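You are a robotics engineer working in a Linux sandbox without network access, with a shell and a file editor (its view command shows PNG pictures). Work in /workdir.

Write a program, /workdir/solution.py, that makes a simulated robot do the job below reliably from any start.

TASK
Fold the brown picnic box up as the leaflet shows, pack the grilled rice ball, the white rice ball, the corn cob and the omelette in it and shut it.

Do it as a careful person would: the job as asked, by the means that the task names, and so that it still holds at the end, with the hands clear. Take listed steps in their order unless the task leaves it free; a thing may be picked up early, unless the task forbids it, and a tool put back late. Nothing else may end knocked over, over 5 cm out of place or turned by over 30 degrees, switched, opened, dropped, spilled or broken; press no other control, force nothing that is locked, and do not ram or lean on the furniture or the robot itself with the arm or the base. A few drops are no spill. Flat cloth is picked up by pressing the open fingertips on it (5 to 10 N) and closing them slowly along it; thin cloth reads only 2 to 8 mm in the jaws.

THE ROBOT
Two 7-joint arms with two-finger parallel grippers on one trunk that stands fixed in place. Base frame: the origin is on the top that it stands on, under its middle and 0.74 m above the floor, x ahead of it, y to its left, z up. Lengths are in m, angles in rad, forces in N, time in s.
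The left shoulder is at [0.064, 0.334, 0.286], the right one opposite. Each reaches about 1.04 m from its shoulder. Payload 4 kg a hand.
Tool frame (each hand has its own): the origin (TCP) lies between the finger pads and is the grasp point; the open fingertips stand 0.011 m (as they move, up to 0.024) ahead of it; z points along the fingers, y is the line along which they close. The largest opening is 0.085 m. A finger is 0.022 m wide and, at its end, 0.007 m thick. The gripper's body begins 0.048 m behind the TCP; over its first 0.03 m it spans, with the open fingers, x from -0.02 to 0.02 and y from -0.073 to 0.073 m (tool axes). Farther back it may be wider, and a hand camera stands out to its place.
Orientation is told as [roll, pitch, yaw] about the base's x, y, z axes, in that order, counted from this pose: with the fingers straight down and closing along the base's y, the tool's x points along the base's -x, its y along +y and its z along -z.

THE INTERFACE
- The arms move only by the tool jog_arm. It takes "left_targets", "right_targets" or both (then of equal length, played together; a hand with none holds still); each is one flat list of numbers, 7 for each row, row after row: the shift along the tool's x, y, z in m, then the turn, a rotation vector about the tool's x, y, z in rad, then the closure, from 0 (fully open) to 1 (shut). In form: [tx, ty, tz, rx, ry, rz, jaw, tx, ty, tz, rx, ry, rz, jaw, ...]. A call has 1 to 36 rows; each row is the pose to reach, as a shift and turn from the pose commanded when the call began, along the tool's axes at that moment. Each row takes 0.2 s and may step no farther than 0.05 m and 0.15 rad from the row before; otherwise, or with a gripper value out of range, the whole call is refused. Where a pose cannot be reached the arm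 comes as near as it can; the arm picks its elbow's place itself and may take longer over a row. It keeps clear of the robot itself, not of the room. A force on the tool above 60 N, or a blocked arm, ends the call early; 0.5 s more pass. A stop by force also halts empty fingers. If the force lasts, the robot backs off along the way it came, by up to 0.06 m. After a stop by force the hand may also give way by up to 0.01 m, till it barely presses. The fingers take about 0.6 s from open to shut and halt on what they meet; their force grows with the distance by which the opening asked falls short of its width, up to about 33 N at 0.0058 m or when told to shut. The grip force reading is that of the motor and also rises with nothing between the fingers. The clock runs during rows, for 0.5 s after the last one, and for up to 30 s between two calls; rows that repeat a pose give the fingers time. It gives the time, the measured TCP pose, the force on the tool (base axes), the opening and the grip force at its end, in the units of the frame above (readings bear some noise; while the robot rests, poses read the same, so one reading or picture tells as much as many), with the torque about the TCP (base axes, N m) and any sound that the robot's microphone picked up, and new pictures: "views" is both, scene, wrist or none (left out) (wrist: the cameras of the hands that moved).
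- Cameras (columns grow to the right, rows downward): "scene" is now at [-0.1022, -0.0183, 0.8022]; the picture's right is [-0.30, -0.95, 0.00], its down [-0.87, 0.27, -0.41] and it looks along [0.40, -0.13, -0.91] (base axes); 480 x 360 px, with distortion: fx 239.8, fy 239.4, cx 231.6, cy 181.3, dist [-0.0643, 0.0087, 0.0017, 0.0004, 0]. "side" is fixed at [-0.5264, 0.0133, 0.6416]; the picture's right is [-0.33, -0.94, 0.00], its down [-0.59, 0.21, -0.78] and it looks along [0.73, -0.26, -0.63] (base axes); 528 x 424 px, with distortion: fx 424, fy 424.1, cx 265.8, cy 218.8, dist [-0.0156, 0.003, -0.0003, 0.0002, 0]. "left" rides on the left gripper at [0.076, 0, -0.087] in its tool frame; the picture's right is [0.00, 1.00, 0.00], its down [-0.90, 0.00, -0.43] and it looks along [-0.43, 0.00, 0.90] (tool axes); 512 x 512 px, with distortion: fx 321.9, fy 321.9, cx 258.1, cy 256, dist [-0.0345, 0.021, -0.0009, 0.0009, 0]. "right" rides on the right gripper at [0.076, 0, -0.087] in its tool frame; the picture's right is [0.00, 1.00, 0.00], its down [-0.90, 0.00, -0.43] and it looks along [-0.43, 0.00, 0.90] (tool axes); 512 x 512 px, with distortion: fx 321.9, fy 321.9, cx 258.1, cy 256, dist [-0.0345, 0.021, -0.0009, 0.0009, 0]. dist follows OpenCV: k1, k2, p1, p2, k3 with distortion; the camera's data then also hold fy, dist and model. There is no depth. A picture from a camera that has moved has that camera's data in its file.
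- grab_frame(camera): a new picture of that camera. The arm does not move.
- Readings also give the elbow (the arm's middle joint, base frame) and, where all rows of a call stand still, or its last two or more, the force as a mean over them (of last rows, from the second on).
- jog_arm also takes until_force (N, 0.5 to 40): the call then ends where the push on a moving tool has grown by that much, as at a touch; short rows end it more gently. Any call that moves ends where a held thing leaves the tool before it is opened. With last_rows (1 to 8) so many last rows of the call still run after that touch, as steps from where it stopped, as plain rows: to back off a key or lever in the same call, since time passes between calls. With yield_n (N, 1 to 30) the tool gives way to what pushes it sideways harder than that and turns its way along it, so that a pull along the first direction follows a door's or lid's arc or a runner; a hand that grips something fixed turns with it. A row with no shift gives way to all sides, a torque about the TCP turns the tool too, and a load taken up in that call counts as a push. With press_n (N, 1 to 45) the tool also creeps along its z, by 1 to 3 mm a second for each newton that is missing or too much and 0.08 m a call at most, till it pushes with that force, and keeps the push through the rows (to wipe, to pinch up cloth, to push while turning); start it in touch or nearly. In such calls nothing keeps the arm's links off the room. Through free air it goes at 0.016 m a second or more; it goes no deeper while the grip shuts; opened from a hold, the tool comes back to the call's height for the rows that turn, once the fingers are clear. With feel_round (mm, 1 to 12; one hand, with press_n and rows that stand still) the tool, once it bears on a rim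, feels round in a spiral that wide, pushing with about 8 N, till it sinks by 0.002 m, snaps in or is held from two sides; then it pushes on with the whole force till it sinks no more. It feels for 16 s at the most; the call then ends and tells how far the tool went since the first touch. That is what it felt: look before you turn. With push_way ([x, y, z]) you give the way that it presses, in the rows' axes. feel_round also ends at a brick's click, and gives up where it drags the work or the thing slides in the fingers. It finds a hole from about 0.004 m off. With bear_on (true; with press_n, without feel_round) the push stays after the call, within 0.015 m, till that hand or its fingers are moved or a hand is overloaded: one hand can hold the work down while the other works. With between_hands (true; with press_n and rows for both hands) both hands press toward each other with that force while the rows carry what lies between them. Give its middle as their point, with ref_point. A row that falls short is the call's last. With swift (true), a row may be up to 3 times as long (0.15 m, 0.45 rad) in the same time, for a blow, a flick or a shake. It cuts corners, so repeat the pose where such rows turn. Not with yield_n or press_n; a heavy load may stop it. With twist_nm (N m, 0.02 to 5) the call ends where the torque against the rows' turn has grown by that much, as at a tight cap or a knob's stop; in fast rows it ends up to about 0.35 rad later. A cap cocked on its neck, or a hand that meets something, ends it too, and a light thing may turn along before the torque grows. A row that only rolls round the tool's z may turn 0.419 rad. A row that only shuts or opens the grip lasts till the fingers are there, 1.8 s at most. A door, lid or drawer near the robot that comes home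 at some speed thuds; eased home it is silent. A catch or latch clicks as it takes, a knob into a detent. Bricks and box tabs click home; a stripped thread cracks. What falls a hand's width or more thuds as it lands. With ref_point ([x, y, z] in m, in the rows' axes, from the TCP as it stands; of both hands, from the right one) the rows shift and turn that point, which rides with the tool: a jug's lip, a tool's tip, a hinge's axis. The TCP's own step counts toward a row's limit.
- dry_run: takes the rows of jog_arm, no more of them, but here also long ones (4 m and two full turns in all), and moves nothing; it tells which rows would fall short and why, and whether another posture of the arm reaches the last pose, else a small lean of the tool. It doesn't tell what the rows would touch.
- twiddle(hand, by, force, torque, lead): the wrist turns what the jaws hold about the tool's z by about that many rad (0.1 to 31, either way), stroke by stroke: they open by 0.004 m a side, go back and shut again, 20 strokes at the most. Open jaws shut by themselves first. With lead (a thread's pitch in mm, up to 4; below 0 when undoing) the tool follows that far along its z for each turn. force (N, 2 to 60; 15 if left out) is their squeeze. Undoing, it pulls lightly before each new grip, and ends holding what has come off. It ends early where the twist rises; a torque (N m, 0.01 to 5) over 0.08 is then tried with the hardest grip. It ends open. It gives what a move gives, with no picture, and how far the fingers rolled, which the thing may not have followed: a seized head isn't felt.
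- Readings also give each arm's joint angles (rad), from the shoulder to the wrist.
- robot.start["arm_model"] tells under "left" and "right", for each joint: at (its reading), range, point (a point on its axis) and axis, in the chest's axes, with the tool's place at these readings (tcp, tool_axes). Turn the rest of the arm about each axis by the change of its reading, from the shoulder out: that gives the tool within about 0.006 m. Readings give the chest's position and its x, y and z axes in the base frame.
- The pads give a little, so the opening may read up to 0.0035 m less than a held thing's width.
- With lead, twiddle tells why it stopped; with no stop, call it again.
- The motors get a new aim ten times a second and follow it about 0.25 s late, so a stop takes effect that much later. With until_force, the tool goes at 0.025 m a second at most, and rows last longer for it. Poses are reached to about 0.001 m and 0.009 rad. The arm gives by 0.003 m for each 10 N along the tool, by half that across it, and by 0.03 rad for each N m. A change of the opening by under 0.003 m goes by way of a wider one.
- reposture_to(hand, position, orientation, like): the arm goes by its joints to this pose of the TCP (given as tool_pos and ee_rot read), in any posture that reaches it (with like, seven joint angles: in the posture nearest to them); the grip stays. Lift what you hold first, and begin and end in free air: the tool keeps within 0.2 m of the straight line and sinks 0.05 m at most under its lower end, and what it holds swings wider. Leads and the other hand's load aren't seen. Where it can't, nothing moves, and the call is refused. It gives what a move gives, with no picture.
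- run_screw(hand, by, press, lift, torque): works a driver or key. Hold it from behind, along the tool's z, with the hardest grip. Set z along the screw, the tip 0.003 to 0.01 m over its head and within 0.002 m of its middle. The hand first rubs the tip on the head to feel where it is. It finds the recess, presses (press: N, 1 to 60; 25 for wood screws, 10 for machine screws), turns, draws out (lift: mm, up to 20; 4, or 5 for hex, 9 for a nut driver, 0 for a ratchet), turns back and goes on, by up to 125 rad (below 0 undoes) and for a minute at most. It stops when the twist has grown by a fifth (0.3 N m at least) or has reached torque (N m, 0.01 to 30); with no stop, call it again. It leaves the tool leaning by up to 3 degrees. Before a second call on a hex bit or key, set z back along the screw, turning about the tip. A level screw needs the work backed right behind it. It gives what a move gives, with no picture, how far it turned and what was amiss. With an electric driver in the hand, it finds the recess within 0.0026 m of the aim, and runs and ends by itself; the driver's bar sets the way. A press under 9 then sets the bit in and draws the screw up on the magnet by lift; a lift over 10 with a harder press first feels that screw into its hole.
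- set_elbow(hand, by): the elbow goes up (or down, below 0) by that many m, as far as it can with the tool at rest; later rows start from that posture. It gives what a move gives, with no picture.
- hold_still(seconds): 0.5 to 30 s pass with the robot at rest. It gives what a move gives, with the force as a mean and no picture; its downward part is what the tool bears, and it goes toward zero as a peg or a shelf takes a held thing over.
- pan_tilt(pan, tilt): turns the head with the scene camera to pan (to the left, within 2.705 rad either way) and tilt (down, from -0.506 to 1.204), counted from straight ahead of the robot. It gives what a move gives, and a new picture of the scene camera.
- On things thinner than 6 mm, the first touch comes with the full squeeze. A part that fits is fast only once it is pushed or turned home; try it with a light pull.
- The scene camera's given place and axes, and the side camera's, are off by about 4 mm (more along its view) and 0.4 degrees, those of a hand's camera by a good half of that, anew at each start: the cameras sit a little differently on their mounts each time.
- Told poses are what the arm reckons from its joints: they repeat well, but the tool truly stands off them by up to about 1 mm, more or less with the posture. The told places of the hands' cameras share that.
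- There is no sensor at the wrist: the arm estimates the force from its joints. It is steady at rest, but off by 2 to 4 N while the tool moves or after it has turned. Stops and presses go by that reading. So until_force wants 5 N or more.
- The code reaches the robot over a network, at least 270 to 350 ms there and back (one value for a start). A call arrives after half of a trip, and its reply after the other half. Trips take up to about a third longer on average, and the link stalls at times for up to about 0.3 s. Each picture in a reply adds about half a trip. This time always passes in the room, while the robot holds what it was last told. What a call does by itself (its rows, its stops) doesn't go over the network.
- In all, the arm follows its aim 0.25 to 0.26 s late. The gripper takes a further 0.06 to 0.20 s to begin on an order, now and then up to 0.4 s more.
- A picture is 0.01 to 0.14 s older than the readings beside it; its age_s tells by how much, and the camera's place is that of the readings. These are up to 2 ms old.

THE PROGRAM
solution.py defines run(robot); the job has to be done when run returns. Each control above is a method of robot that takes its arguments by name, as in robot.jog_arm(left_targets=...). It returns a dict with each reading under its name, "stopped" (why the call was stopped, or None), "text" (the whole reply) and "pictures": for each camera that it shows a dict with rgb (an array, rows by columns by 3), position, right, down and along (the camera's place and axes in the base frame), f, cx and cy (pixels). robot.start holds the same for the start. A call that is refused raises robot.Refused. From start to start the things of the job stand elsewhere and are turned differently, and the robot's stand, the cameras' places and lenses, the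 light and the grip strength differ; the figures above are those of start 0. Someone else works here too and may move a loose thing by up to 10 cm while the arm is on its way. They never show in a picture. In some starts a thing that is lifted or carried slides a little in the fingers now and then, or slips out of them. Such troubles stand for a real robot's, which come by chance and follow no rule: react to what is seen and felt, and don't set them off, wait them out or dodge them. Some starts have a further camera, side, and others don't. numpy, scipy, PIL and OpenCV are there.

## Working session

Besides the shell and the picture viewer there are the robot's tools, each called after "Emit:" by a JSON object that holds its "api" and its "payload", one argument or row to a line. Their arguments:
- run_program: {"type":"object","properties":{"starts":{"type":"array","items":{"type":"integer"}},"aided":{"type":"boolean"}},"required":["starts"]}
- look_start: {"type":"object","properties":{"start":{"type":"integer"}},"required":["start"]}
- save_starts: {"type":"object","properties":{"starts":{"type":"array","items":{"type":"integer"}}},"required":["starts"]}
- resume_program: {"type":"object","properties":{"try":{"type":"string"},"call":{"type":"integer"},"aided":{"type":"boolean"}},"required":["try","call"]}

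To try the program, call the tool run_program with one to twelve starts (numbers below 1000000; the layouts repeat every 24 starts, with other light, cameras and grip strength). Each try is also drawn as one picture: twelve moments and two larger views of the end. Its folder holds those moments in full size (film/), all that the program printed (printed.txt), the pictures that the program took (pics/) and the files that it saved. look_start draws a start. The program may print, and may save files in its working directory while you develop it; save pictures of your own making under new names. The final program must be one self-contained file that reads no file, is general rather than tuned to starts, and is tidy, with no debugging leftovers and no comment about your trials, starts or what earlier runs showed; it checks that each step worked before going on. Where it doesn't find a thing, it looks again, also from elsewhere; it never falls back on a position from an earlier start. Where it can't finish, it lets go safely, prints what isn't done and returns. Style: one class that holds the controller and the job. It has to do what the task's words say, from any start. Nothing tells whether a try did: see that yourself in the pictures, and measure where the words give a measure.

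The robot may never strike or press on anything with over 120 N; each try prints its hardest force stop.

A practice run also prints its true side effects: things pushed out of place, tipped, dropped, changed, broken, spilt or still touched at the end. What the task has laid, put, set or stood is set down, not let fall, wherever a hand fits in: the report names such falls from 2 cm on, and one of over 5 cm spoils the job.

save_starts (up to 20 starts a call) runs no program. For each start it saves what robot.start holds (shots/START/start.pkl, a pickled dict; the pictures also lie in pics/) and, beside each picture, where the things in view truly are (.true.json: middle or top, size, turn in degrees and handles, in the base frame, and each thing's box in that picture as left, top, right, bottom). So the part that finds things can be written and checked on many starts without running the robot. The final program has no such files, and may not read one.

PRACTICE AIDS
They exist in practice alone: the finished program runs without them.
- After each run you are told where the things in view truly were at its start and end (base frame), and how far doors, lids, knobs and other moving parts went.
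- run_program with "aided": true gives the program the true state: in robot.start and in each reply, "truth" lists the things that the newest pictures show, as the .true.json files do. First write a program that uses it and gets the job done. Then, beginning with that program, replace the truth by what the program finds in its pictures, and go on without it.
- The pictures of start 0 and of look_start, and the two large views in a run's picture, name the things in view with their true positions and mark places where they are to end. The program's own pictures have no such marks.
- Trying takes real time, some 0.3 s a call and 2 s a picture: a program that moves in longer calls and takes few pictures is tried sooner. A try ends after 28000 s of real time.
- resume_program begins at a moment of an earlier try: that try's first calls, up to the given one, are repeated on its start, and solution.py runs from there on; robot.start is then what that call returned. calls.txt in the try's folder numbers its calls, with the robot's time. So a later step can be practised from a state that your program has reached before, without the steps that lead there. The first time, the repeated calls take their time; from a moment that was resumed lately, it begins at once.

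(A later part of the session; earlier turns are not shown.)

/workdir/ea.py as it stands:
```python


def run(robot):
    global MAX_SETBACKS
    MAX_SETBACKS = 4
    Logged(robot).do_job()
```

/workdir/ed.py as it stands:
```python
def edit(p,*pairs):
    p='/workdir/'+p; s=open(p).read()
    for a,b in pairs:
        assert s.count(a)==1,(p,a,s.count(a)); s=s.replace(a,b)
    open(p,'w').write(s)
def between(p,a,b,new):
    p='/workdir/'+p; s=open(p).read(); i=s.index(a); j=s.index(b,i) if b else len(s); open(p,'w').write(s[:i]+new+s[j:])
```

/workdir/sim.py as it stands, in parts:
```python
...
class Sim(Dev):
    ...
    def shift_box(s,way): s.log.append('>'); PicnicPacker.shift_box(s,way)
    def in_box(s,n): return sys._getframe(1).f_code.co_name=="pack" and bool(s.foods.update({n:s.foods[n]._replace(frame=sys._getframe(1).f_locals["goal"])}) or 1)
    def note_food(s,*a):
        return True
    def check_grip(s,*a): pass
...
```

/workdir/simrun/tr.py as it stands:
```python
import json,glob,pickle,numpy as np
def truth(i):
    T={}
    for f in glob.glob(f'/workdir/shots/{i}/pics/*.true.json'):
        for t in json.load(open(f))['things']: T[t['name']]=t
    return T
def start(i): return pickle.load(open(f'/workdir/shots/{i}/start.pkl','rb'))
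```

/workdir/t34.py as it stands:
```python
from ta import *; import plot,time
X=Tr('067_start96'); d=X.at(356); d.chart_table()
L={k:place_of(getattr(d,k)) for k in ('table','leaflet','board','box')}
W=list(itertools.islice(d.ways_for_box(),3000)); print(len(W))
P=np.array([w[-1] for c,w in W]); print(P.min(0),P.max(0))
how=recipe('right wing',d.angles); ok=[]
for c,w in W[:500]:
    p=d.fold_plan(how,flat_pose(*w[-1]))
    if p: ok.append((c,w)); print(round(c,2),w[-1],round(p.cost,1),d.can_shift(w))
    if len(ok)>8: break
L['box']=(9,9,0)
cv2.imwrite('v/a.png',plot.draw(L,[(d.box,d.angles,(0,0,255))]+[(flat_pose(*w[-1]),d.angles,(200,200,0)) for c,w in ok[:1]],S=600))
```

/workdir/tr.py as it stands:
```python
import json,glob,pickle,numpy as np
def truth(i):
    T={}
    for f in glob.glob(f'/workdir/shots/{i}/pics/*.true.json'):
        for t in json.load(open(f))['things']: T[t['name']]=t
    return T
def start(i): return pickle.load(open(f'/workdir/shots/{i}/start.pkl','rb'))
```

```bash
cd /workdir && cat src/b_strokes.py
```

```text
def stroke(keys, penalty=0.0):
    """A stroke from (place of the middle of the fingertips, tool axes, opening, rows) for each pose."""
    return Stroke(np.array([pose(tip - axes[:, 2] * tip_reach(opening), axes) for tip, axes, opening, _ in keys]),
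                  np.array([key[2] for key in keys], float), np.array([key[3] for key in keys]), penalty)


def attitude(out, spin, lean):
    """Fingers down and closing along out, spun about the vertical, then leant about out."""
    return turn(out, lean) @ turn(EZ, np.degrees(np.arctan2(out[1], out[0])) - 90 + spin) @ FINGERS_DOWN


def tip_extent(axes, direction):
    """How far the end of the shut fingers spreads from its middle in this direction."""
    return np.abs(direction @ axes[:, :2]) @ TIP_HALF


def on_face(radius, degrees):
    """Outward distance and height of a point on the outer face of a panel folded by so much."""
    c, s = np.cos(np.radians(degrees)), np.sin(np.radians(degrees))
    return np.array([radius * c + CARD / 2 * s, radius * s + CARD / 2 * (1 - c)])


def edge_lift(length):
    """The way (outward distance, height, rows) of a fingertip that raises a flat panel by its edge.

    The finger presses on the edge and takes it half way up by friction, then takes it again lower down.
    """
    def along_arc(*keys):
        return [(*(on_face(length, degrees) - [press, drop]), rows) for degrees, press, drop, rows in keys]

    return ([(length + .008, HOVER, 1), (length + .008, .005, 1), (length + .006, -.002, 2)]
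            + along_arc((0, .015, .002, 7), (0, .015, 0, 1), (20, .016, 0, 6), (45, .016, .002, 5))
            + [(length + .004, .025, 3), (length + .006, .003, 3)]
            + along_arc((20, .010, .014, 3), (45, .009, .014, 4), (70, .004, .015, 4)))


def crease_way(length):
    """The way of a fingertip that raises a flat panel and presses it right over, to spring back square."""
    radius = length - .012
    over = [(*on_face(radius, degrees), 3) for degrees in (95, 125, 150, 170)]
    return edge_lift(length) + over + [(*on_face(radius, 135), 3), (0, radius, 3), (.008, HOVER, 4)]


def side_way():
    """The way that creases a side wall, then eases it back so that its ears will swing clear of the floor."""
    return crease_way(.0514)[:-1] + [(.008, .062, 2), (-.038, .062, 2), (-.038, .038, 2), (-.018, .038, 3),
                                     (-.018, .038, 2), (-.03, .04, 2), (-.03, HOVER, 2)]


def roll_way():
    """The way of a fingertip that raises the front wall by the inner wall and rolls that over the ears.

    The ridge is softer than the front crease and gives first. Then the finger tips back, so that it draws upward.
    """
    ridge = .0545
    way = [(ridge + u, z, rows) for u, z, rows in edge_lift(.054)[:3]]
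    way += [(*(on_face(.054, degrees) + [ridge - .01, -drop]), rows)
            for degrees, drop, rows in ((0, .002, 5), (0, 0, 1), (20, 0, 6), (42, .002, 5), (55, .003, 3))]
    way += [(.105, .04, 3), (.115, .03, 2), (.115, .003, 3), (.096, .004, 3), (.09, .02, 3, 8), (.078, .039, 4, 16),
            (.06, .059, 4, 16), (.033, .078, 4, 10)]
    way += [(*(on_face(.037, degrees) + [0, .052]), 4) for degrees in (110, 145)]
    return way + [(-.04, .056, 3), (-.044, .043, 3), (-.041, .033, 3), (-.031, .028, 4), (-.04, .055, 4), (-.03, .1, 5)]


def crease_strokes(name, way, places, rolls=(4, 16)):
    """Strokes that take the sharp, narrow side of the shut fingers along a way across a crease.

    Where a point of the way has a fourth figure, the hand is tipped back by that many degrees.
    """
    panel = PANELS[name]
    strokes = []
    for place, spin, lean, roll in itertools.product(places, (90, 270), LEANS, rolls):
        keys, upright = [], attitude(panel.out, spin, lean)
        for u, z, rows, *back in way:
            axes = turn(np.cross(panel.out, EZ), roll - sum(back)) @ upright
            corner = panel.hinge * [1, 1, 0] + np.abs(np.cross(EZ, panel.out)) * place + panel.out * u + EZ * z
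            keys.append((corner + TIP_HALF[0] * axes[:, 0] * np.sign(axes[:, 0] @ panel.out)
                         + EZ * TIP_HALF[1] * abs(axes[2, 1]), axes, 0, rows))
        strokes.append(stroke(keys, (lean / 50) ** 2 + 4 * abs(place) + abs(roll) / 100))
    return strokes


def ear_strokes(name):
    """Strokes that sweep an ear round with one finger and pinch it flat onto its side wall."""
    ear, side = PANELS[name], PANELS[PANELS[name].parent]
    # Outward place of the sweeping finger's pad, place of its near edge past the crease, height, opening, roll, rows.
    # The finger pushes low down and far from the crease, or the wall would tip and the ear dig in.
    way = [(.060, .024, .1, 0, 0, 1), (.060, .024, .036, 0, 0, 3), (.030, .034, .036, 0, 6, 2),
           (.008, .045, .035, .008, 12, 2), (-.012, .042, .035, .024, 14, 2), (-.028, .024, .036, .042, 10, 2),
           (-.032, .000, .038, .046, 3, 3), (-.028, -.022, .038, .036, 0, 3), (-.018, -.033, .038, .023, 0, 3),
           (-.007, -.038, .038, EAR_PINCH, 0, 3), (-.007, -.038, .038, EAR_PINCH, 0, 3),
           (-.030, -.030, .038, .030, 0, 4), (-.034, -.012, .038, .034, 0, 3), (-.034, .000, .046, .034, 0, 3),
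           (-.034, .000, .06, .044, 0, 2), (-.034, .000, .1, .044, 0, 2)]
    strokes = []
    for spin, lean in itertools.product((0, 180), LEANS):
        half_width = TIP_HALF[0] * (1 + abs(np.sin(np.radians(lean)))) / np.cos(np.radians(lean))
        keys = []
        for a, b, z, opening, roll, rows in way:
            axes = turn(np.cross(EZ, side.out), roll) @ attitude(side.out, spin, lean)
            pad = side.hinge + side.out * a + EZ * z + ear.out * (abs(ear.hinge[1]) + b + half_width)
            across = axes[:, 1] * np.sign(axes[:, 1] @ side.out)
            keys.append((pad + across * opening / 2 + axes[:, 2] * .014, axes, opening, rows))
        strokes.append(stroke(keys, (lean / 45) ** 2))
    return strokes


def tuck_strokes():
    """Strokes that take the rolled front wall between the fingers, pinch it shut and press its tabs home."""
    wall = PANELS["front"]
    # Outward place and height of the outer fingertip, opening, roll, rows.
    # The inner fingertip bears well within the inner wall's edge till that wall hangs steeply.
    way = [(.056, .1, MAX_OPENING, 25, 1), (.056, .02, MAX_OPENING, 25, 3), (.02, .033, MAX_OPENING, 27, 3),
           (0, .043, MAX_OPENING, 31, 3), (0, .044, .046, 31, 5), (0, .027, .042, 24, 4), (0, .025, .034, 15, 3),
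           (0, .021, .027, 8, 3), (.001, .012, .023, 0, 3), (-.0034, .007, 0, 0, 8), (.011, .007, .03, 0, 4),
           (.011, .072, .03, 0, 3), (-.006, .072, 0, 0, 4), (-.006, .054, 0, 0, 4), (-.006, HOVER, 0, 0, 3)]
    strokes = []
    for place, spin, lean in itertools.product((0, -.025, .025), (0, 180), LEANS):
        keys = []
        for u, z, opening, roll, rows in way:
            axes = turn(EX, roll) @ attitude(wall.out, spin, lean)
            tip = wall.hinge * [1, 1, 0] + EX * place + wall.out * u + EZ * (z + TIP_HALF[0] * abs(axes[2, 0]))
            keys.append((tip + turn(EX, roll)[:, 1] * opening / 2, axes, opening, rows))
        strokes.append(stroke(keys, (lean / 40) ** 2 + 6 * abs(place)))
    return strokes


def grip_strokes(walls, penalty=0.0):
    """Strokes that take hold of one of these upright walls from above."""
    strokes = []
    for name, place, spin, lean in itertools.product(walls, (0, -.045, .045), (0, 180), LEANS):
        wall = PANELS[name]
        axes = attitude(wall.out, spin, lean)
        middle = wall.hinge - wall.out * (.0034 if name == "front" else 0)
        spot = middle + np.cross(EZ, wall.out) * place + EZ * .04 + axes[:, 2] * .014
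        strokes.append(stroke([(spot + EZ * z, axes, opening, 3) for z, opening in ((.06, .04), (0, .04), (0, 0))],
                              penalty + (lean / 45) ** 2))
    return strokes


def carrying(grip, shifts):
    """A stroke that takes hold as the given one does, moves the box by the shifts and lets go again."""
    poses, openings, rows, penalty = grip
    return Stroke(np.concatenate([poses, np.array(shifts) @ poses[-1], shifts[-1] @ poses[::-1]]),
                  np.concatenate([openings, np.full(len(shifts), openings[-1]), openings[::-1]]),
                  np.concatenate([rows, np.full(len(shifts), 4), rows[::-1]]), penalty)


def leaning_attitudes(tilts, spins):
    """Tool axes with the fingers down or tilted all round, each with its tilt."""
    return [(turn(turn(EZ, bearing)[0], tilt) @ turn(EZ, spin) @ FINGERS_DOWN, tilt) for tilt in tilts
            for bearing in (range(0, 360, 30) if tilt else [0]) for spin in spins]


def press_strokes(spots):
    """Strokes that set the shut fingertips down on the card at one of the spots (x, y, penalty)."""
    return [stroke([(np.array([x, y, z + tip_extent(axes, EZ)]), axes, 0, 3) for z in (HOVER, CARD)],
                   penalty + (tilt / 65) ** 2)
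            for axes, tilt in leaning_attitudes((0, 18, 33, 48), range(0, 360, 45)) for x, y, penalty in spots]


def clear_of_card(strokes, states, but=(), gap=0.005):
    """The strokes that touch no raised panel but those named, in any of these states of the box."""
    names = [name for name in PANELS if name not in but]
    covers = hand_spheres(np.array([s.poses for s in strokes]), np.array([s.openings for s in strokes]))
    raised = [b for angles in states for b in panel_blocks(np.eye(4), angles, names) if b[0][2, 3] > 2 * CARD]
    return [s for s, room in zip(strokes, block_gap(covers, raised).min(1)) if room > gap]


def on_lid(back, lid, radius=LID):
    """Outward distance from the back crease and height of a point on the lid's outer face."""
    return WALL * np.array([np.cos(np.radians(back)), np.sin(np.radians(back))]) + on_face(radius, back + lid)


def raise_strokes():
    """Strokes that take the upright flap and draw the back wall up by it, with the lid kept taut."""
    # Angle of the back wall, stretch, lift and opening.
    way = ([(0, 0, .06, .05), (0, 0, 0, .05), (0, 0, 0, 0)]
           + [(back, .003, 0, 0) for back in (12, 25, 38, 52, 66, 79, 92)]
           + [(74, 0, 0, 0), (56, 0, 0, 0), (56, 0, 0, .07), (56, 0, .06, .07)])
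    strokes = []
    for place, spin, lean, first_roll in itertools.product((0, -.03, .03), (0, 180), LEANS, (0, 20)):
        keys = []
        for back, stretch, lift, opening in way:
            tilt = turn(EX, first_roll + (26 - first_roll) * back / 92)
            axes = tilt @ attitude(EY, spin, lean)
            crease = PANELS["back"].hinge + EX * place + turn(EX, back) @ EY * (WALL + LID + stretch)
            keys.append((crease + tilt @ EZ * .031 + axes[:, 2] * .014 + EZ * lift, axes, opening, 3))
        strokes.append(stroke(keys, (lean / 45) ** 2))
    return strokes


def shut_way(back, lid):
    """The way of a fingertip that lowers the lid from these angles, then goes round it and tucks the flap in."""
    way = [(*(on_lid(back, lid) + [.025, z]), 3) for z in (.05, -.012 if back + lid < 100 else .012)]
    way += [(*on_lid(*(at if sum(at[:2]) > back + lid else (back, lid, .148))), 4)
            for at in ((0, 0), (62, 4, .146), (77, 9, .14), (88, 18, .132), (92, 32, .128), (92, 46, .13),
                       (92, 58, .134), (91, 70, .14))]
    return way + [(-.14, .125, 3), (-.205, .125, 3), (-.205, .075, 4), (-.175, .075, 5), (-.177, .058, 5),
                  (-.195, .061, 3), (-.2, .125, 3)]


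def stop_strokes():
    """Strokes that set the shut fingertips just before the front wall, so that the box cannot slide that way."""
    wall = PANELS["front"]
    return [stroke([(wall.hinge + wall.out * (gap + tip_extent(axes, EY)) + EZ * z, axes, 0, 3)
                    for gap, z in ((.02, HOVER), (.02, .03), (.005, .03))], (tilt / 80) ** 2)
            for axes, tilt in leaning_attitudes((0, 18, 33, 48), range(0, 360, 45)) if axes[1, 2] > -0.01]


def lid_strokes():
    """Strokes that take over the lowered lid with the shut fingertips and press it home."""
    way = [(90, 69, .045), (90, 69, 0), (94, 77, 0), (95, 85, -.004)]
    strokes = []
    for (axes, tilt), x in itertools.product(leaning_attitudes((18, 33, 48), range(0, 360, 45)), (0, -.04, .04)):
        if axes[1, 2] < 0.01:
            keys = [(np.array([x, *on_lid(back, lid, .06)]) + EY * PANELS["back"].hinge[1] + EZ * lift
                     - turn(EX, back + lid)[:, 2] * tip_extent(axes, turn(EX, back + lid)[:, 2]), axes, 0, 4)
                    for back, lid, lift in way]
            strokes.append(stroke(keys, (tilt / 65) ** 2 + 4 * abs(x)))
    return strokes


def swept(states):
    """The points of the card that are off the table in these states."""
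    points = card_points(states)
    return points[points[:, 2] > 2 * CARD]


def recipe(name, angles):
    """How to fold this panel of a box that stands at these crease angles."""
    s = -1 if name.startswith("left") else 1
    along, touched = np.cross(EZ, PANELS[name].out), [name]
    if name == "lid":
        works = crease_strokes("back", shut_way(angles["back"], angles.get("lid", 0)), (0,), (0,))
        states = [{**angles, "back": back, "lid": lid, "flap": 88}
                  for back, lid in ((60, 0), (90, 0), (90, 45), (90, 90))]
        holds = clear_of_card(stop_strokes(), [{**angles, "back": 92, "lid": 38}], SIDES + EARS + FRONT)
        return Recipe(works, holds, swept(states), states[-1], 0 * along, lid_strokes())
    if name == "back":
        holds = [grip for wall in SIDES + ("front",) for grip in wall_grips(wall, angles, 0 if wall == "front" else .7)]
        states = [{**angles, "back": back, "lid": 0, "flap": flap}
                  for back, flap in ((18, 90), (60, 50), (90, 20), (35, 60))]
        holds = clear_of_card(holds, states[2:3], but=SIDES + EARS + FRONT)
        return Recipe(raise_strokes(), holds, swept(states), states[-1], 0 * along)
    if name in SIDES:
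        touched += [ear for ear in EARS if PANELS[ear].parent == name]
        # The ears flip up as the wall is pressed flat, so the hand must not lean over them.
        works = [work for work in crease_strokes(name, side_way(), (0, -.035, .035, -.065, .065))
                 if abs(placed(work.poses[1], -EZ * .07)[1]) < .085]
        spots = [(s * x, y, 0) for x in (-.055, -.01) for y in (-.07, -.035, 0, .035, .07)]
        passing = [{name: 45}, {name: 100}, {name: 140}, {**dict.fromkeys(touched, -43), name: 84}]
    elif name in EARS:
        touched, along = [name, PANELS[name].parent], 0 * along
        works = ear_strokes(name)
        spots = [(s * x, y, 0) for x in (-.035, .01) for y in (-.17, -.115, -.04, .04, .115, .19)]
        passing = [{name: 0}, {name: 45}, {name: 135}, dict.fromkeys(touched, 90)]
    elif name == "inner":
        touched = EARS[:2] + FRONT
        works = crease_strokes("front", roll_way(), (0, -.018, .018, -.036, .036), (4,))
        spots = [(x, y, 0) for x in (-.036, -.018, 0, .018, .036) for y in (.04, .055, .07)]
        passing = [dict(zip(FRONT, state))
                   for state in ((30, 0, 0), (60, 0, 0), (100, 30, 30), (90, 70, 20), (48, 51, 40))]
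    elif name == "front":
        touched, along = EARS[:2] + FRONT, 0 * along
        works = tuck_strokes()
        spots = [(x, y, 0) for x in (-.04, 0, .04) for y in (.06, .115, .16, .21)]
        passing = [dict(zip(FRONT, state)) for state in ((90, 51, 40), (90, 90, 90))]
    elif name == "flap":
        works = crease_strokes(name, crease_way(.0425), (0, -.02, .02))
        spots = [(x, y, 0) for x in (-.02, 0, .02) for y in (.15, .19, .225)]
        passing = [{name: 45}, {name: 170}, {name: 103}]
    else:
        works = clear_of_card(crease_strokes(name, crease_way(.043), (0, -.028, .028)), [angles], touched, .012)
        spots = [(s * x, y, 0) for x in (-.06, -.035, -.01) for y in (.18, .205, .233, .261)]
        passing = [{name: 45}, {name: 170}, {name: 103}]
    states = [{**angles, **state} for state in passing]
    return Recipe(clear_of_card(works, [angles], touched), clear_of_card(press_strokes(spots), [angles] + states),
                  np.concatenate([swept(states), LID_FEET if PANELS[name].parent == "lid" else FLOOR_FEET]),
                  states[-1], along)


def wall_grips(wall, angles, penalty=0.0):
    """The grips on a wall that keep clear of the rest of the box."""
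    parts = FRONT + EARS[:2] if wall == "front" else (wall,)
    return clear_of_card(grip_strokes([wall], penalty), [angles], parts)


def food_grips(food, lean, height):
    """Strokes in a food's frame that close on it where it is narrowest, with the fingertips above this height."""
    ways = np.arange(0, 360, 3)
    spread = food.outline @ [np.cos(np.radians(ways)), np.sin(np.radians(ways))]
    widths = np.ptp(spread, axis=0)
    steady = widths < np.minimum(ndimage.minimum_filter1d(widths, 17, mode="wrap") + .0012, widths.min() + .006)
    taken = []
    for i in np.argsort(widths):
        if steady[i] and all(abs(wrapped(ways[i] - ways[k])) > 28 for k in taken):
            taken.append(i)
    strokes = []
    for i in taken:
        way = turn(EZ, ways[i])[:, 0]
        axes, wide = attitude(way, 0, lean), min(widths[i] + .022, MAX_OPENING)
        spot = (way * (spread[:, i].max() - widths[i] / 2) + axes[:, 2] * [.009, .009, 0]
                + EZ * (height + max(.004, tip_extent(axes, EZ))))
        strokes.append(stroke([(spot + EZ * .09, axes, wide, 1), (spot, axes, wide, 5),
                               (spot, axes, widths[i] - FOOD_SQUEEZE, 4)], (lean / 40) ** 2))
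    return strokes


def topple_strokes(food, way, penalty):
    """Strokes in the frame of a food on its edge that draw its top this way till it lies down."""
    pivot, strokes = way * food.outline[:, 1].max(), []
    for spin, lean in itertools.product((0, 180), LEANS):
        axes = attitude(way, spin, lean)
        top = EZ * food.height + way * .002 - axes[:, 2] * [.012, .012, 0]
        arc = [pivot + turn(np.cross(EZ, way), degrees) @ (top - pivot) for degrees in (0, 15, 32, 50)]
        strokes.append(stroke([(tip, axes, 0, 4) for tip in (top + EZ * .05, *arc, arc[-1] + EZ * .06)],
                              penalty + (lean / 30) ** 2))
    return strokes


def cornered(food, corner, yaw):
    """The frame in which a food that is turned by this yaw just fits into a corner of the floor."""
    outward = np.sign(corner[:2])
    spread = (food.outline @ turn(EZ, yaw)[:2, :2].T * outward).max(0)
    return pose(corner - np.append(outward * spread, 0), turn(EZ, yaw))


def bulging(start, goal, bulge, count):
    """Points of a way over the table between two frames that bulges sideways."""
    shares, leg = np.linspace(0, 1, count)[:, None], (goal - start)[:3, 3]
    return (start[:3, 3] + shares * leg + np.sin(np.pi * shares) * np.cross(EZ, leg) * bulge) * [1, 1, 0]


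def packing(grip, start, goal, bulge):
    """A stroke that takes a food with this grip from its start to the goal."""
    yaws = yaw_of(start) + np.linspace(0, wrapped(yaw_of(goal) - yaw_of(start)), 10)
    carried = [pose(spot + EZ * CARRY_HEIGHT, axes)
               for spot, axes in zip(bulging(start, goal, bulge, 10), turn(np.outer(yaws, EZ), 1))]
    held, loose = grip.openings[-1], grip.openings[-1] + FOOD_RELEASE
    frames = np.array(carried + [goal, goal, pose(EZ * .09) @ goal])
    return Stroke(np.concatenate([start @ grip.poses, frames @ grip.poses[-1]]),
                  np.concatenate([grip.openings, [held] * 11, [loose] * 2]),
                  np.concatenate([grip.rows, [5, 2] + [1] * 7 + [2, 4, 3, 4]]), grip.penalty + np.ptp(yaws) / 500)
```

```bash
cd /workdir && cat src/d_look.py
```

```text
    # ---------------------------------------------------------------- looking

    def view(self, reading, name):
        robot = np.concatenate([self.present_spheres(hand) for hand in HANDS] + [self.columns(), POST])
        return make_view(name, reading["pictures"][name], robot)

    def corrected(self, views):
        return [nudged(view, self.errors[CAMERAS.index(view.name)]) for view in views]

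    def past_leaflet(self, views):
        return [masked(view, [placed(self.leaflet, LEAFLET_CORNERS)]) for view in views]

    def past_box(self, views):
        shapes = [placed(self.box @ frame, PANELS[name].outline) for name, frame in panel_frames(self.angles).items()]
        return [masked(view, shapes) for view in views]

    def camera(self, name):
        return self.head if name == "scene" else self.tool(name) @ self.mounts[name]

    def turn_head(self, pan, tilt):
        self.reading = self.robot.pan_tilt(pan=float(np.clip(pan, -2.7, 2.7)), tilt=float(min(tilt, 1.2)))
        self.head = camera_frame(self.reading["pictures"]["scene"])
        return self.view(self.reading, "scene")

    def look(self, points, cameras=CAMERAS):
        """Views from those of the cameras that have some of the points before them; the head is turned to them."""
        views = []
        for name in cameras:
            local = placed(np.linalg.inv(self.camera(name)), points)
            in_field = (np.abs(local[:, :2]).max(1) < 0.78 * local[:, 2]) & (local[:, 2] < 0.6)
            if name == "scene" and unit(local.mean(0))[2] < 0.94:
                x, y, z = points.mean(0) - self.head[:3, 3]
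                views.append(self.turn_head(np.arctan2(y, x), np.arctan2(-z, np.hypot(x, y))))
            elif name == "scene" or in_field.mean() > 0.05:
                views.append(self.view(self.robot.grab_frame(camera=name), name))
        return views

    def look_closely(self, target, distance, hands=HANDS):
        """Bring a hand's camera over the target, to a place from which it was not seen lately, and give its view."""
        moves = []
        for hand in hands:
            strokes, mount = [], self.mounts[hand]
            for axes, _ in leaning_attitudes((0, 18, 35), range(0, 360, 30)):
                along = axes @ mount[:3, 2]
                eye = target - along * distance
                sight = np.insert(np.linspace(eye, target, 12)[:-3], 3, 0, axis=1)
                free = min(sphere_gap(sight, self.columns()), block_gap(sight, self.surroundings(False)))
                if -along[2] > 0.8 and all(np.linalg.norm(eye - seen) > 0.3 * distance for seen in self.eyes[-3:]):
                    strokes.append(Stroke(pose(eye - axes @ mount[:3, 3], axes)[None], np.array([MAX_OPENING]), [1],
                                          3 * (1 + along[2]) + 20 * max(0.07 - free, 0)))
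            moves += self.moves(strokes, np.eye(4), [hand])[:40:10]
        for move in sorted(moves, key=lambda move: move.cost):
            with contextlib.suppress(NoWay):
                self.reach(move)
                self.eyes.append(self.camera(move.hand)[:3, 3])
                return self.look(target[None], [move.hand])
        return []

    def blind_spot(self, views):
        """A spot of the table, most likely amid a large part that none of the views shows."""
        cells = placed(self.table, np.stack(np.meshgrid(*np.linspace(-TABLE_HALF, TABLE_HALF, 40).T, 0), -1)[:, :, 0])
        seen = sum(sampled(view.shades, pixels(view, cells))[..., 3] for view in self.past_leaflet(views)) > 0
        free = block_gap(np.insert(cells, 3, 0, axis=-1)[:, :, None], self.loose_things(False)) > 0.02
        odds = ndimage.gaussian_filter(free * (1.0 - seen), 3, mode="constant").ravel() ** 4 + 1e-12
        return self.random.choice(cells.reshape(-1, 3), p=odds / odds.sum())

    # ---------------------------------------------------------------- finding things

    def survey(self):
        """Look all round, then closely, and find the table and everything on it."""
        if self.box is not None:
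            self.withdraw()
        aside = self.random.uniform(-.3, .3)
        views = [self.turn_head(pan + aside, 1.15) for pan in (-2.25, -.75, .75, 2.25)]
        self.find_table(self.corrected(views))
        for hand in HANDS:
            self.back_out(hand)
        views += self.find_box(views)
        leaflet = search(self.corrected(views), PATTERNS["leaflet"], self.leaflet, (.02, .02, 4), (.005, .005, 1))
        self.leaflet = leaflet.frame
        views += self.find_board(views)
        self.find_foods(views)

    def find_table(self, views):
        """Find the table and the leaflet, which faces away from the counter."""
        table = search(views, PATTERNS["table"], np.eye(4), (.64, .64, 90), (.04, .04, 5))
        leaflet = search(views, PATTERNS["leaflet"], table.frame, (*TABLE_HALF, 180), (.025, .025, 9))
        if table.match < 0.4 or leaflet.match < 0.42:
            raise Trouble("the table and the leaflet cannot be made out")
        self.table = table.frame @ flat_pose(0, 0, 180 * (table.frame[:, 0] @ leaflet.frame[:, 1] < 0))
        self.leaflet = leaflet.frame

    def find_box(self, views):
        """Find the box anywhere on the table and measure it with the hands' cameras; returns the new views."""
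        found = search(self.past_leaflet(self.corrected(views)), box_pattern(EZ, self.angles), self.table,
                       (*TABLE_HALF, 180), (.025, .025, 7.5))
        middle = EY * np.percentile(card_points([self.angles])[:, 1], (0, 100)).mean()
        guesses = [found.frame, found.frame @ pose(2 * middle, turn(EZ, 180))] + [self.box] * (self.box is not None)
        if self.box is None:
            self.box = found.frame
        close = [view for hand in HANDS for view in self.look_closely(placed(found.frame, middle), 0.42, [hand])]
        self.measure_box(LOOSE, close + views, guesses)
        return close

    def find_board(self, views):
        """Find the serving board, looking into blind spots if need be; returns the new views."""
        new, target = [], None
        for _ in range(8):
            seen = self.past_box(self.past_leaflet(self.corrected(views + new)))
            found = search(seen, PATTERNS["board"], self.table, (*TABLE_HALF, 90), (.02, .02, 10))
            likely = found.match > 0.5 and found.share > 0.4
            if likely and target is not None and np.linalg.norm(target - found.frame[:3, 3]) < 0.08:
                self.board = found.frame
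                return new
            target = found.frame[:3, 3] if likely else self.blind_spot(views + new)
            new += self.look_closely(target, 0.36)
        raise Trouble("the serving board cannot be found")

    def spot_form(self, form, views, guess, span):
        """The best find of a form within the span (x, y) of a guess: on the board, in the box or on the table."""
        for span in (span, (.016, .016)):
            found = search(views, form.pattern, guess, (*span, form.turns), (.008, .008, 20))
            on_board = not apart(self.board, found.frame, (*BOARD[:2], 180))
            in_box = not apart(self.box, found.frame, (.085, .085, 180))
            guess = pose(EZ * (BOARD[2] if on_board else CARD * in_box)) @ flat_pose(*place_of(found.frame))
        return found

    def spot_food(self, name, forms, views, guess, span):
        """The best find of a food, and the one of its forms that fits there most sharply."""
        others = [block_corners(*other) for other in self.other_foods(name, self.box)]
        views = [masked(view, others) for view in self.past_leaflet(self.corrected(views))]
        finds = [self.spot_form(form, views, guess, span) for form in forms]
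        sharp = [search(views, sharpened(form.pattern), found.frame, (.004, .004, 10), (.004, .004, 10))
                 for form, found in zip(forms, finds)]
        best = np.argmax([fit.match * fit.share * (1.1 if fit is sharp[0] else 1) for fit in sharp])
        return finds[best], forms[best]

    def note_food(self, name, forms, views, guess, span):
        """Note where and how a food rests if the views show it well, and tell whether they do."""
        if not views:
            return False
        found, form = self.spot_food(name, forms, views, guess, span)
        rigour = 1 if apart(guess, found.frame, (.006, .006, 180)) else 0.7
        if found.match < rigour * FOOD_MATCHES[name] or found.share < rigour * 0.75:
            return False
        self.foods[name] = form._replace(frame=found.frame)
        return True

    def find_foods(self, views):
        """Find the foods with the hands' cameras: in the box, on the board, or wherever else they have got to."""
        close, far = ([view for view in views if (view.name == "scene") == kind] for kind in (False, True))
        self.foods = {}
        for name, food in list(self.packed.items()):
            if self.note_food(name, [food], close, self.box @ food.frame, (.03, .03)):
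                self.count_as_packed(name)
        missing = [name for name in FOODS if name in self.lost or name in self.pending
                   and not self.note_food(name, FORMS[name][:1], close, pose(EZ * BOARD[2]) @ self.board, BOARD[:2])]
        for name in sorted(missing, key=lambda name: name in self.lost):
            glimpse = self.spot_form(FORMS[name][0], self.past_leaflet(far), self.table, TABLE_HALF)
            hints = [self.lost.get(name, self.board)] * 2 + [glimpse.frame, self.box]
            self.hunt_food(name, [hint[:3, 3] for hint in hints], close)

    def hunt_food(self, name, hints, views):
        """Look for a food at the hinted spots and then where the views show nothing, till two looks agree."""
        for target in hints + [None] * 6:
            new = self.look_closely(self.blind_spot(views) if target is None else target, 0.36)
            views = views + new
            if self.note_food(name, FORMS[name], new, self.table, TABLE_HALF):
                frame = self.foods.pop(name).frame
                if self.note_food(name, FORMS[name], new + self.look_closely(frame[:3, 3], 0.25), frame, (.03, .03)):
                    self.lost.pop(name, None)
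                    return
        raise Trouble(f"the {name} cannot be found")

    def watch(self, views):
        """See that the leaflet and the board still stand where they stood, as far as the views show them."""
        views = self.corrected(views)
        for name, seen in (("leaflet", views), ("board", self.past_box(self.past_leaflet(views)))):
            near, wide = (search(seen, PATTERNS[name], getattr(self, name), span, np.divide(span, steps))
                          for span, steps in (((.004, .004, 1), 1), ((.11, .11, 30), 5)))
            if near.share > 0.25 and wide.share > 0.35 and wide.match > max(near.match + 0.22, 0.45):
                setattr(self, name, wide.frame)
                raise Trouble(f"the {name} has been moved")

    # ---------------------------------------------------------------- measuring the box

    def fitted_box(self, views, angles, slack, guesses):
        """The best fit of the box at a guessed place, or at one near by that its outline in a view suggests."""
        fits = [fit_box(views, guess, angles, self.errors, self.trust, slack) for guess in guesses]
        for guess, view in itertools.product(guesses, self.corrected(views[:3])):
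            pattern = box_pattern(placed(np.linalg.inv(guess), view.frame[:3, 3]), angles)
            found = search([view], pattern, guess, (.11, .11, 28), (.012, .012, 4))
            if found.match > 0.4 and all(apart(found.frame, fit.box, (.003, .003, 1.5)) for fit in fits):
                fits.append(fit_box(views, found.frame, angles, self.errors, self.trust, LOOSE))
        return max(fits, key=lambda fit: fit.score + (fit is fits[0]) * (25 if slack is FIRM else 5))

    def fitted_creases(self, views, fit, chain):
        """The best fit with this chain of creases in any state, and by how much it beats unlike states.

        The expected state is favoured, the more so if tabs were heard to click home.
        """
        seen = [nudged(view, fit.errors[CAMERAS.index(view.name)]) for view in views]
        fits = [fit._replace(score=fit.score + 6 + 20 * self.clicks)]
        fits += [fit_box(views, fit.box, angles, self.errors, self.trust, LOOSE)
                 for angles in likely_angles(seen, fit.box, fit.angles, chain)]
        best = max(fits, key=lambda fit: fit.score)
        return best, best.score - max((fit.score for fit in fits if np.abs(
            slopes_of(fit.angles, chain) - slopes_of(best.angles, chain)).max() > 15), default=0)

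    def measure_box(self, slack, views=None, guesses=None):
        """Measure the place of the box, and the creases of a fold just tried; if they stand right, it is done."""
        name = self.tried
        angles, chains = (recipe(name, self.angles).result, crease_chains(name)) if name else (self.angles, [])
        if views is None:
            views = self.look(placed(self.box, card_points([angles])))
            self.watch(views[:1])
        views = self.past_leaflet(views)
        for attempt in range(4):
            fit, leads = self.fitted_box(views, angles, slack, guesses or [self.box]), []
            for chain in chains:
                fit, lead = self.fitted_creases(views, fit, chain)
                leads.append(lead)
            settled = not name or (leads[0] > 5 or attempt > 1) and (stands_right(name, fit.angles) or attempt)
            if settled and fit.match > 0.5 and np.all(fit.doubt < BOX_DOUBT * (1 + attempt)):
                break
            if self.holder or attempt == 3:
                raise Trouble("the box cannot be made out")
            panel = PANELS[name or "floor"]
            target = placed(fit.box @ panel_frames(angles)[name or "floor"], panel.outline.mean(0))
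            views = self.past_leaflet(self.look_closely(target, 0.33)) + views
        self.box, self.tried = fit.box, None
        self.angles = {**angles, **{crease: fit.angles[crease] for chain in chains for crease in sum(chain, ())}}
        if slack is LOOSE and fit.match > 0.6:
            self.errors, self.trust = fit.errors, fit.trust
        if name and stands_right(name, self.angles):
            self.pending.remove(name)
        elif name == "front" and not stands_right("inner", self.angles):
            self.pending.insert(0, "inner")
```

```bash
cd /workdir && export OMP_NUM_THREADS=1 OPENBLAS_NUM_THREADS=1 && PYTHONPATH=. python3 - <<'E'
from ed import *
edit('sim.py',('''    def in_box(s,n): return sys._getframe(1).f_code.co_name=="pack" and bool(s.foods.update({n:s.foods[n]._replace(frame=sys._getframe(1).f_locals["goal"])}) or 1)
    def note_food(s,*a):
        return True''','''    def note_food(s,n,forms,views,frame,slack):
        s.foods[n]=s.foods[n]._replace(frame=frame); return True'''))
E
./mk ea.py; time python3 sim.py '[5]'
```

```text
5 ls:r0.5 rs:l0.9 rbe:l0.1 lfe:r0.1 rfe:r0.2 lbe:r0.8 inne:r0.5 fron:r0.2 > lw:l0.5 flap:l0.5 rw:r1.1 > back:r0.4 grb:r0.4 wrb:r0.4 cc:r0.5 omel:r0.7 lid:r0.8 | calls 259 t 44
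real	0m44.676s
user	0m44.397s
sys	0m0.220s
```

```bash
cd /workdir && export OMP_NUM_THREADS=1 OPENBLAS_NUM_THREADS=1 && time python3 t34.py; grep -nE "^#[0-9]+ (FRONT|INNER|LID|TROUBLE)" runs/067_start110/log.txt runs/067_start102/log.txt runs/067_start111/log.txt runs/067_start97/log.txt | cut -c1-220
```

```text
3000
[  -0.359   -0.296 -158.083] [  0.285   0.334 241.917]
4.2 [ -0.289   0.208 -62.083] 1.5 True
4.06 [ -0.065   0.18  109.917] 1.6 True
4.43 [ -0.303   0.096 221.917] 2.5 True
4.76 [  -0.135    0.334 -158.083] 1.9 True
4.02 [-0.107  0.208 97.917] 2.8 True
4.08 [ -0.079   0.236 109.917] 1.4 True
4.06 [ -0.275   0.152 -30.083] 1.6 True
4.13 [ -0.163   0.278 129.917] 2.2 True
runs/067_start110/log.txt:47:#259 INNER 1.3 r(18,-214)z(-0.5,-0.1)x(-0.0,-1.0) l(0,70)z(-0.2,-0.3)x(1.0,-0.0) at(212.1,212.5,-29.4) t1222
runs/067_start110/log.txt:50:#280 FRONT 0.3 r(-3,-99)z(-0.2,0.4)x(-1.0,-0.1) l(40,160)z(0.0,-0.3)x(1.0,-0.0) at(211.8,212.1,-29.5) t1293
runs/067_start110/log.txt:52:#296 TROUBLE the inner wall is caught across the fingers 294:STOP  the held thing left the tool; the comma
runs/067_start110/log.txt:60:#329 FRONT 0.5 r(25,-99)z(0.0,0.4)x(-1.0,0.0) l(-40,210)z(-0.2,-0.3)x(0.7,-0.7) at(213.5,216.7,-29.6) t1565
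runs/067_start110/log.txt:62:#349 TROUBLE the inner wall is caught across the fingers
runs/067_start110/log.txt:72:#387 FRONT 0.5 r(0,-99)z(-0.0,0.4)x(-1.0,0.0) l(-40,210)z(0.0,-0.3)x(1.0,-0.0) at(215.1,217.7,-29.8) t1859
runs/067_start110/log.txt:74:#407 TROUBLE the inner wall is caught across the fingers
runs/067_start110/log.txt:82:#439 FRONT 0.4 r(-3,-99)z(-0.2,0.4)x(1.0,0.1) l(0,210)z(-0.2,-0.3)x(1.0,-0.0) at(215.7,219.9,-29.7) t2192
runs/067_start110/log.txt:84:#457 TROUBLE the inner wall is caught across the fingers
runs/067_start110/log.txt:92:#490 FRONT 0.5 r(0,-99)z(0.0,0.4)x(-1.0,0.0) l(0,160)z(-0.2,-0.3)x(0.7,-0.7) at(217.0,221.6,-29.7) t2482
runs/067_start110/log.txt:95:#537 TROUBLE the box cannot be made out
runs/067_start102/log.txt:35:#201 INNER 0.4 r(-0,-214)z(0.0,-0.1)x(-0.0,-1.0) l(0,70)z(0.0,-0.3)x(1.0,-0.0) at(187.8,78.3,-113.4) t935
runs/067_start102/log.txt:38:#223 FRONT 0.3 r(0,-99)z(0.0,0.4)x(-1.0,-0.0) l(0,115)z(0.0,0.0)x(1.0,-0.0) at(185.8,80.9,-113.3) t1016
runs/067_start102/log.txt:93:#480 LID 0.6 r(0,300)z(-0.2,0.0)x(-0.0,-1.0) l(-0,32)z(0.3,-0.5)x(0.1,0.9) at(189.6,149.6,-85.7) t1986
runs/067_start102/log.txt:96:#511 TROUBLE the lid has not stayed folded
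runs/067_start102/log.txt:97:#514 LID 0.6 r(0,-10)z(0.0,0.0)x(-0.0,-1.0) l(40,32)z(-0.5,-0.3)x(-0.1,1.0) at(103.5,144.4,-88.4) t2171
runs/067_start102/log.txt:100:#539 TROUBLE the lid has not stayed folded
runs/067_start102/log.txt:104:#556 LID 0.7 r(0,180)z(-0.2,-0.0)x(-0.0,-1.0) l(-40,31)z(0.0,-0.5)x(1.0,-0.0) at(143.2,160.1,-103.9) t2402
runs/067_start102/log.txt:106:#563 TROUBLE there is no clear way for the arms
runs/067_start102/log.txt:107:#567 LID 0.7 r(0,180)z(-0.2,0.0)x(0.0,1.0) l(-40,32)z(0.3,-0.5)x(-0.6,0.6) at(143.2,160.3,-103.8) t2431
runs/067_start102/log.txt:109:#577 TROUBLE the box is not where it was
runs/067_start102/log.txt:113:#592 LID 0.6 r(0,143)z(0.0,0.0)x(-0.0,-1.0) l(40,32)z(-0.3,-0.5)x(-0.1,0.9) at(83.7,148.9,-97.4) t2606
runs/067_start102/log.txt:115:#599 TROUBLE there is no clear way for the arms
runs/067_start111/log.txt:37:#177 INNER 1.0 l(-0,-214)z(-0.0,-0.1)x(-0.0,1.0) r(0,70)z(0.0,-0.7)x(1.0,0.0) at(259.4,-356.1,149.2) t958
runs/067_start111/log.txt:40:#198 FRONT 0.2 l(0,-99)z(-0.0,0.4)x(-1.0,-0.0) r(-40,115)z(0.3,-0.2)x(0.0,1.0) at(259.2,-360.7,149.3) t1057
runs/067_start111/log.txt:78:#388 TROUBLE the corn cob is not where it was
runs/067_start111/log.txt:96:#442 LID 0.7 r(-0,300)z(0.5,0.0)x(0.0,1.0) l(40,32)z(-0.3,-0.2)x(-0.0,1.0) at(349.9,-263.8,139.4) t1801
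runs/067_start111/log.txt:99:#472 TROUBLE the lid has not stayed folded
runs/067_start111/log.txt:100:#475 TROUBLE the hands cannot get at the lid
runs/067_start111/log.txt:108:#498 TROUBLE the hands cannot get at the lid
runs/067_start111/log.txt:111:#525 TROUBLE the box cannot be made out
runs/067_start111/log.txt:119:#551 TROUBLE the hands cannot get at the lid
runs/067_start97/log.txt:34:#172 INNER 0.3 r(0,-214)z(-0.2,-0.1)x(-0.0,-1.0) l(0,70)z(0.0,-0.3)x(-1.0,-0.0) at(242.0,-166.2,44.3) t870
runs/067_start97/log.txt:37:#192 FRONT 0.3 r(-3,-99)z(-0.2,0.4)x(1.0,0.1) l(-0,115)z(0.0,0.0)x(1.0,-0.0) at(240.2,-161.4,44.3) t956
runs/067_start97/log.txt:39:#210 TROUBLE the inner wall is caught across the fingers 207:STOP  the held thing left the tool; the comma
runs/067_start97/log.txt:47:#237 FRONT 0.4 r(-3,-99)z(-0.2,0.4)x(1.0,0.1) l(40,160)z(-0.3,0.2)x(-0.0,-1.0) at(231.9,-153.6,44.8) t1277
runs/067_start97/log.txt:70:#403 TROUBLE the left hand was stopped (stopped in row 18 (left hand): the held thing left the tool; the commanded pose is now the measured one) 403:STOP  the held thing left the tool; the com
runs/067_start97/log.txt:105:#521 TROUBLE the omelette is not where it was
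runs/067_start97/log.txt:113:#541 LID 0.7 r(0,301)z(-0.2,-0.0)x(-0.0,-1.0) l(-0,32)z(0.3,-0.5)x(0.1,0.9) at(251.9,-418.3,-47.6) t2507
runs/067_start97/log.txt:116:#569 TROUBLE the lid has not stayed folded
runs/067_start97/log.txt:117:#572 LID 0.8 r(0,-1)z(-0.5,0.0)x(-0.0,-1.0) l(-40,32)z(0.2,-0.3)x(0.0,1.0) at(249.1,-423.3,-47.7) t2662
runs/067_start97/log.txt:120:#599 TROUBLE the lid has not stayed folded
runs/067_start97/log.txt:121:#602 LID 0.7 r(0,79)z(-0.2,-0.0)x(0.0,1.0) l(-40,32)z(0.3,-0.5)x(0.1,0.9) at(260.6,-413.9,-35.1) t2781
runs/067_start97/log.txt:123:#608 TROUBLE there is no clear way for the arms
runs/067_start97/log.txt:124:#612 LID 0.6 r(0,79)z(-0.2,-0.0)x(-0.0,-1.0) l(-0,32)z(0.3,-0.5)x(0.1,0.9) at(260.4,-413.6,-35.1) t2811
runs/067_start97/log.txt:126:#622 TROUBLE the box is not where it was
runs/067_start97/log.txt:127:#625 LID 0.7 r(0,-14)z(-0.2,0.0)x(-0.0,-1.0) l(-40,32)z(0.3,-0.5)x(0.7,0.7) at(274.7,-393.7,-35.5) t2883
runs/067_start97/log.txt:130:#651 TROUBLE the lid has not stayed folded
real	0m9.582s
user	0m9.412s
sys	0m0.160s
```

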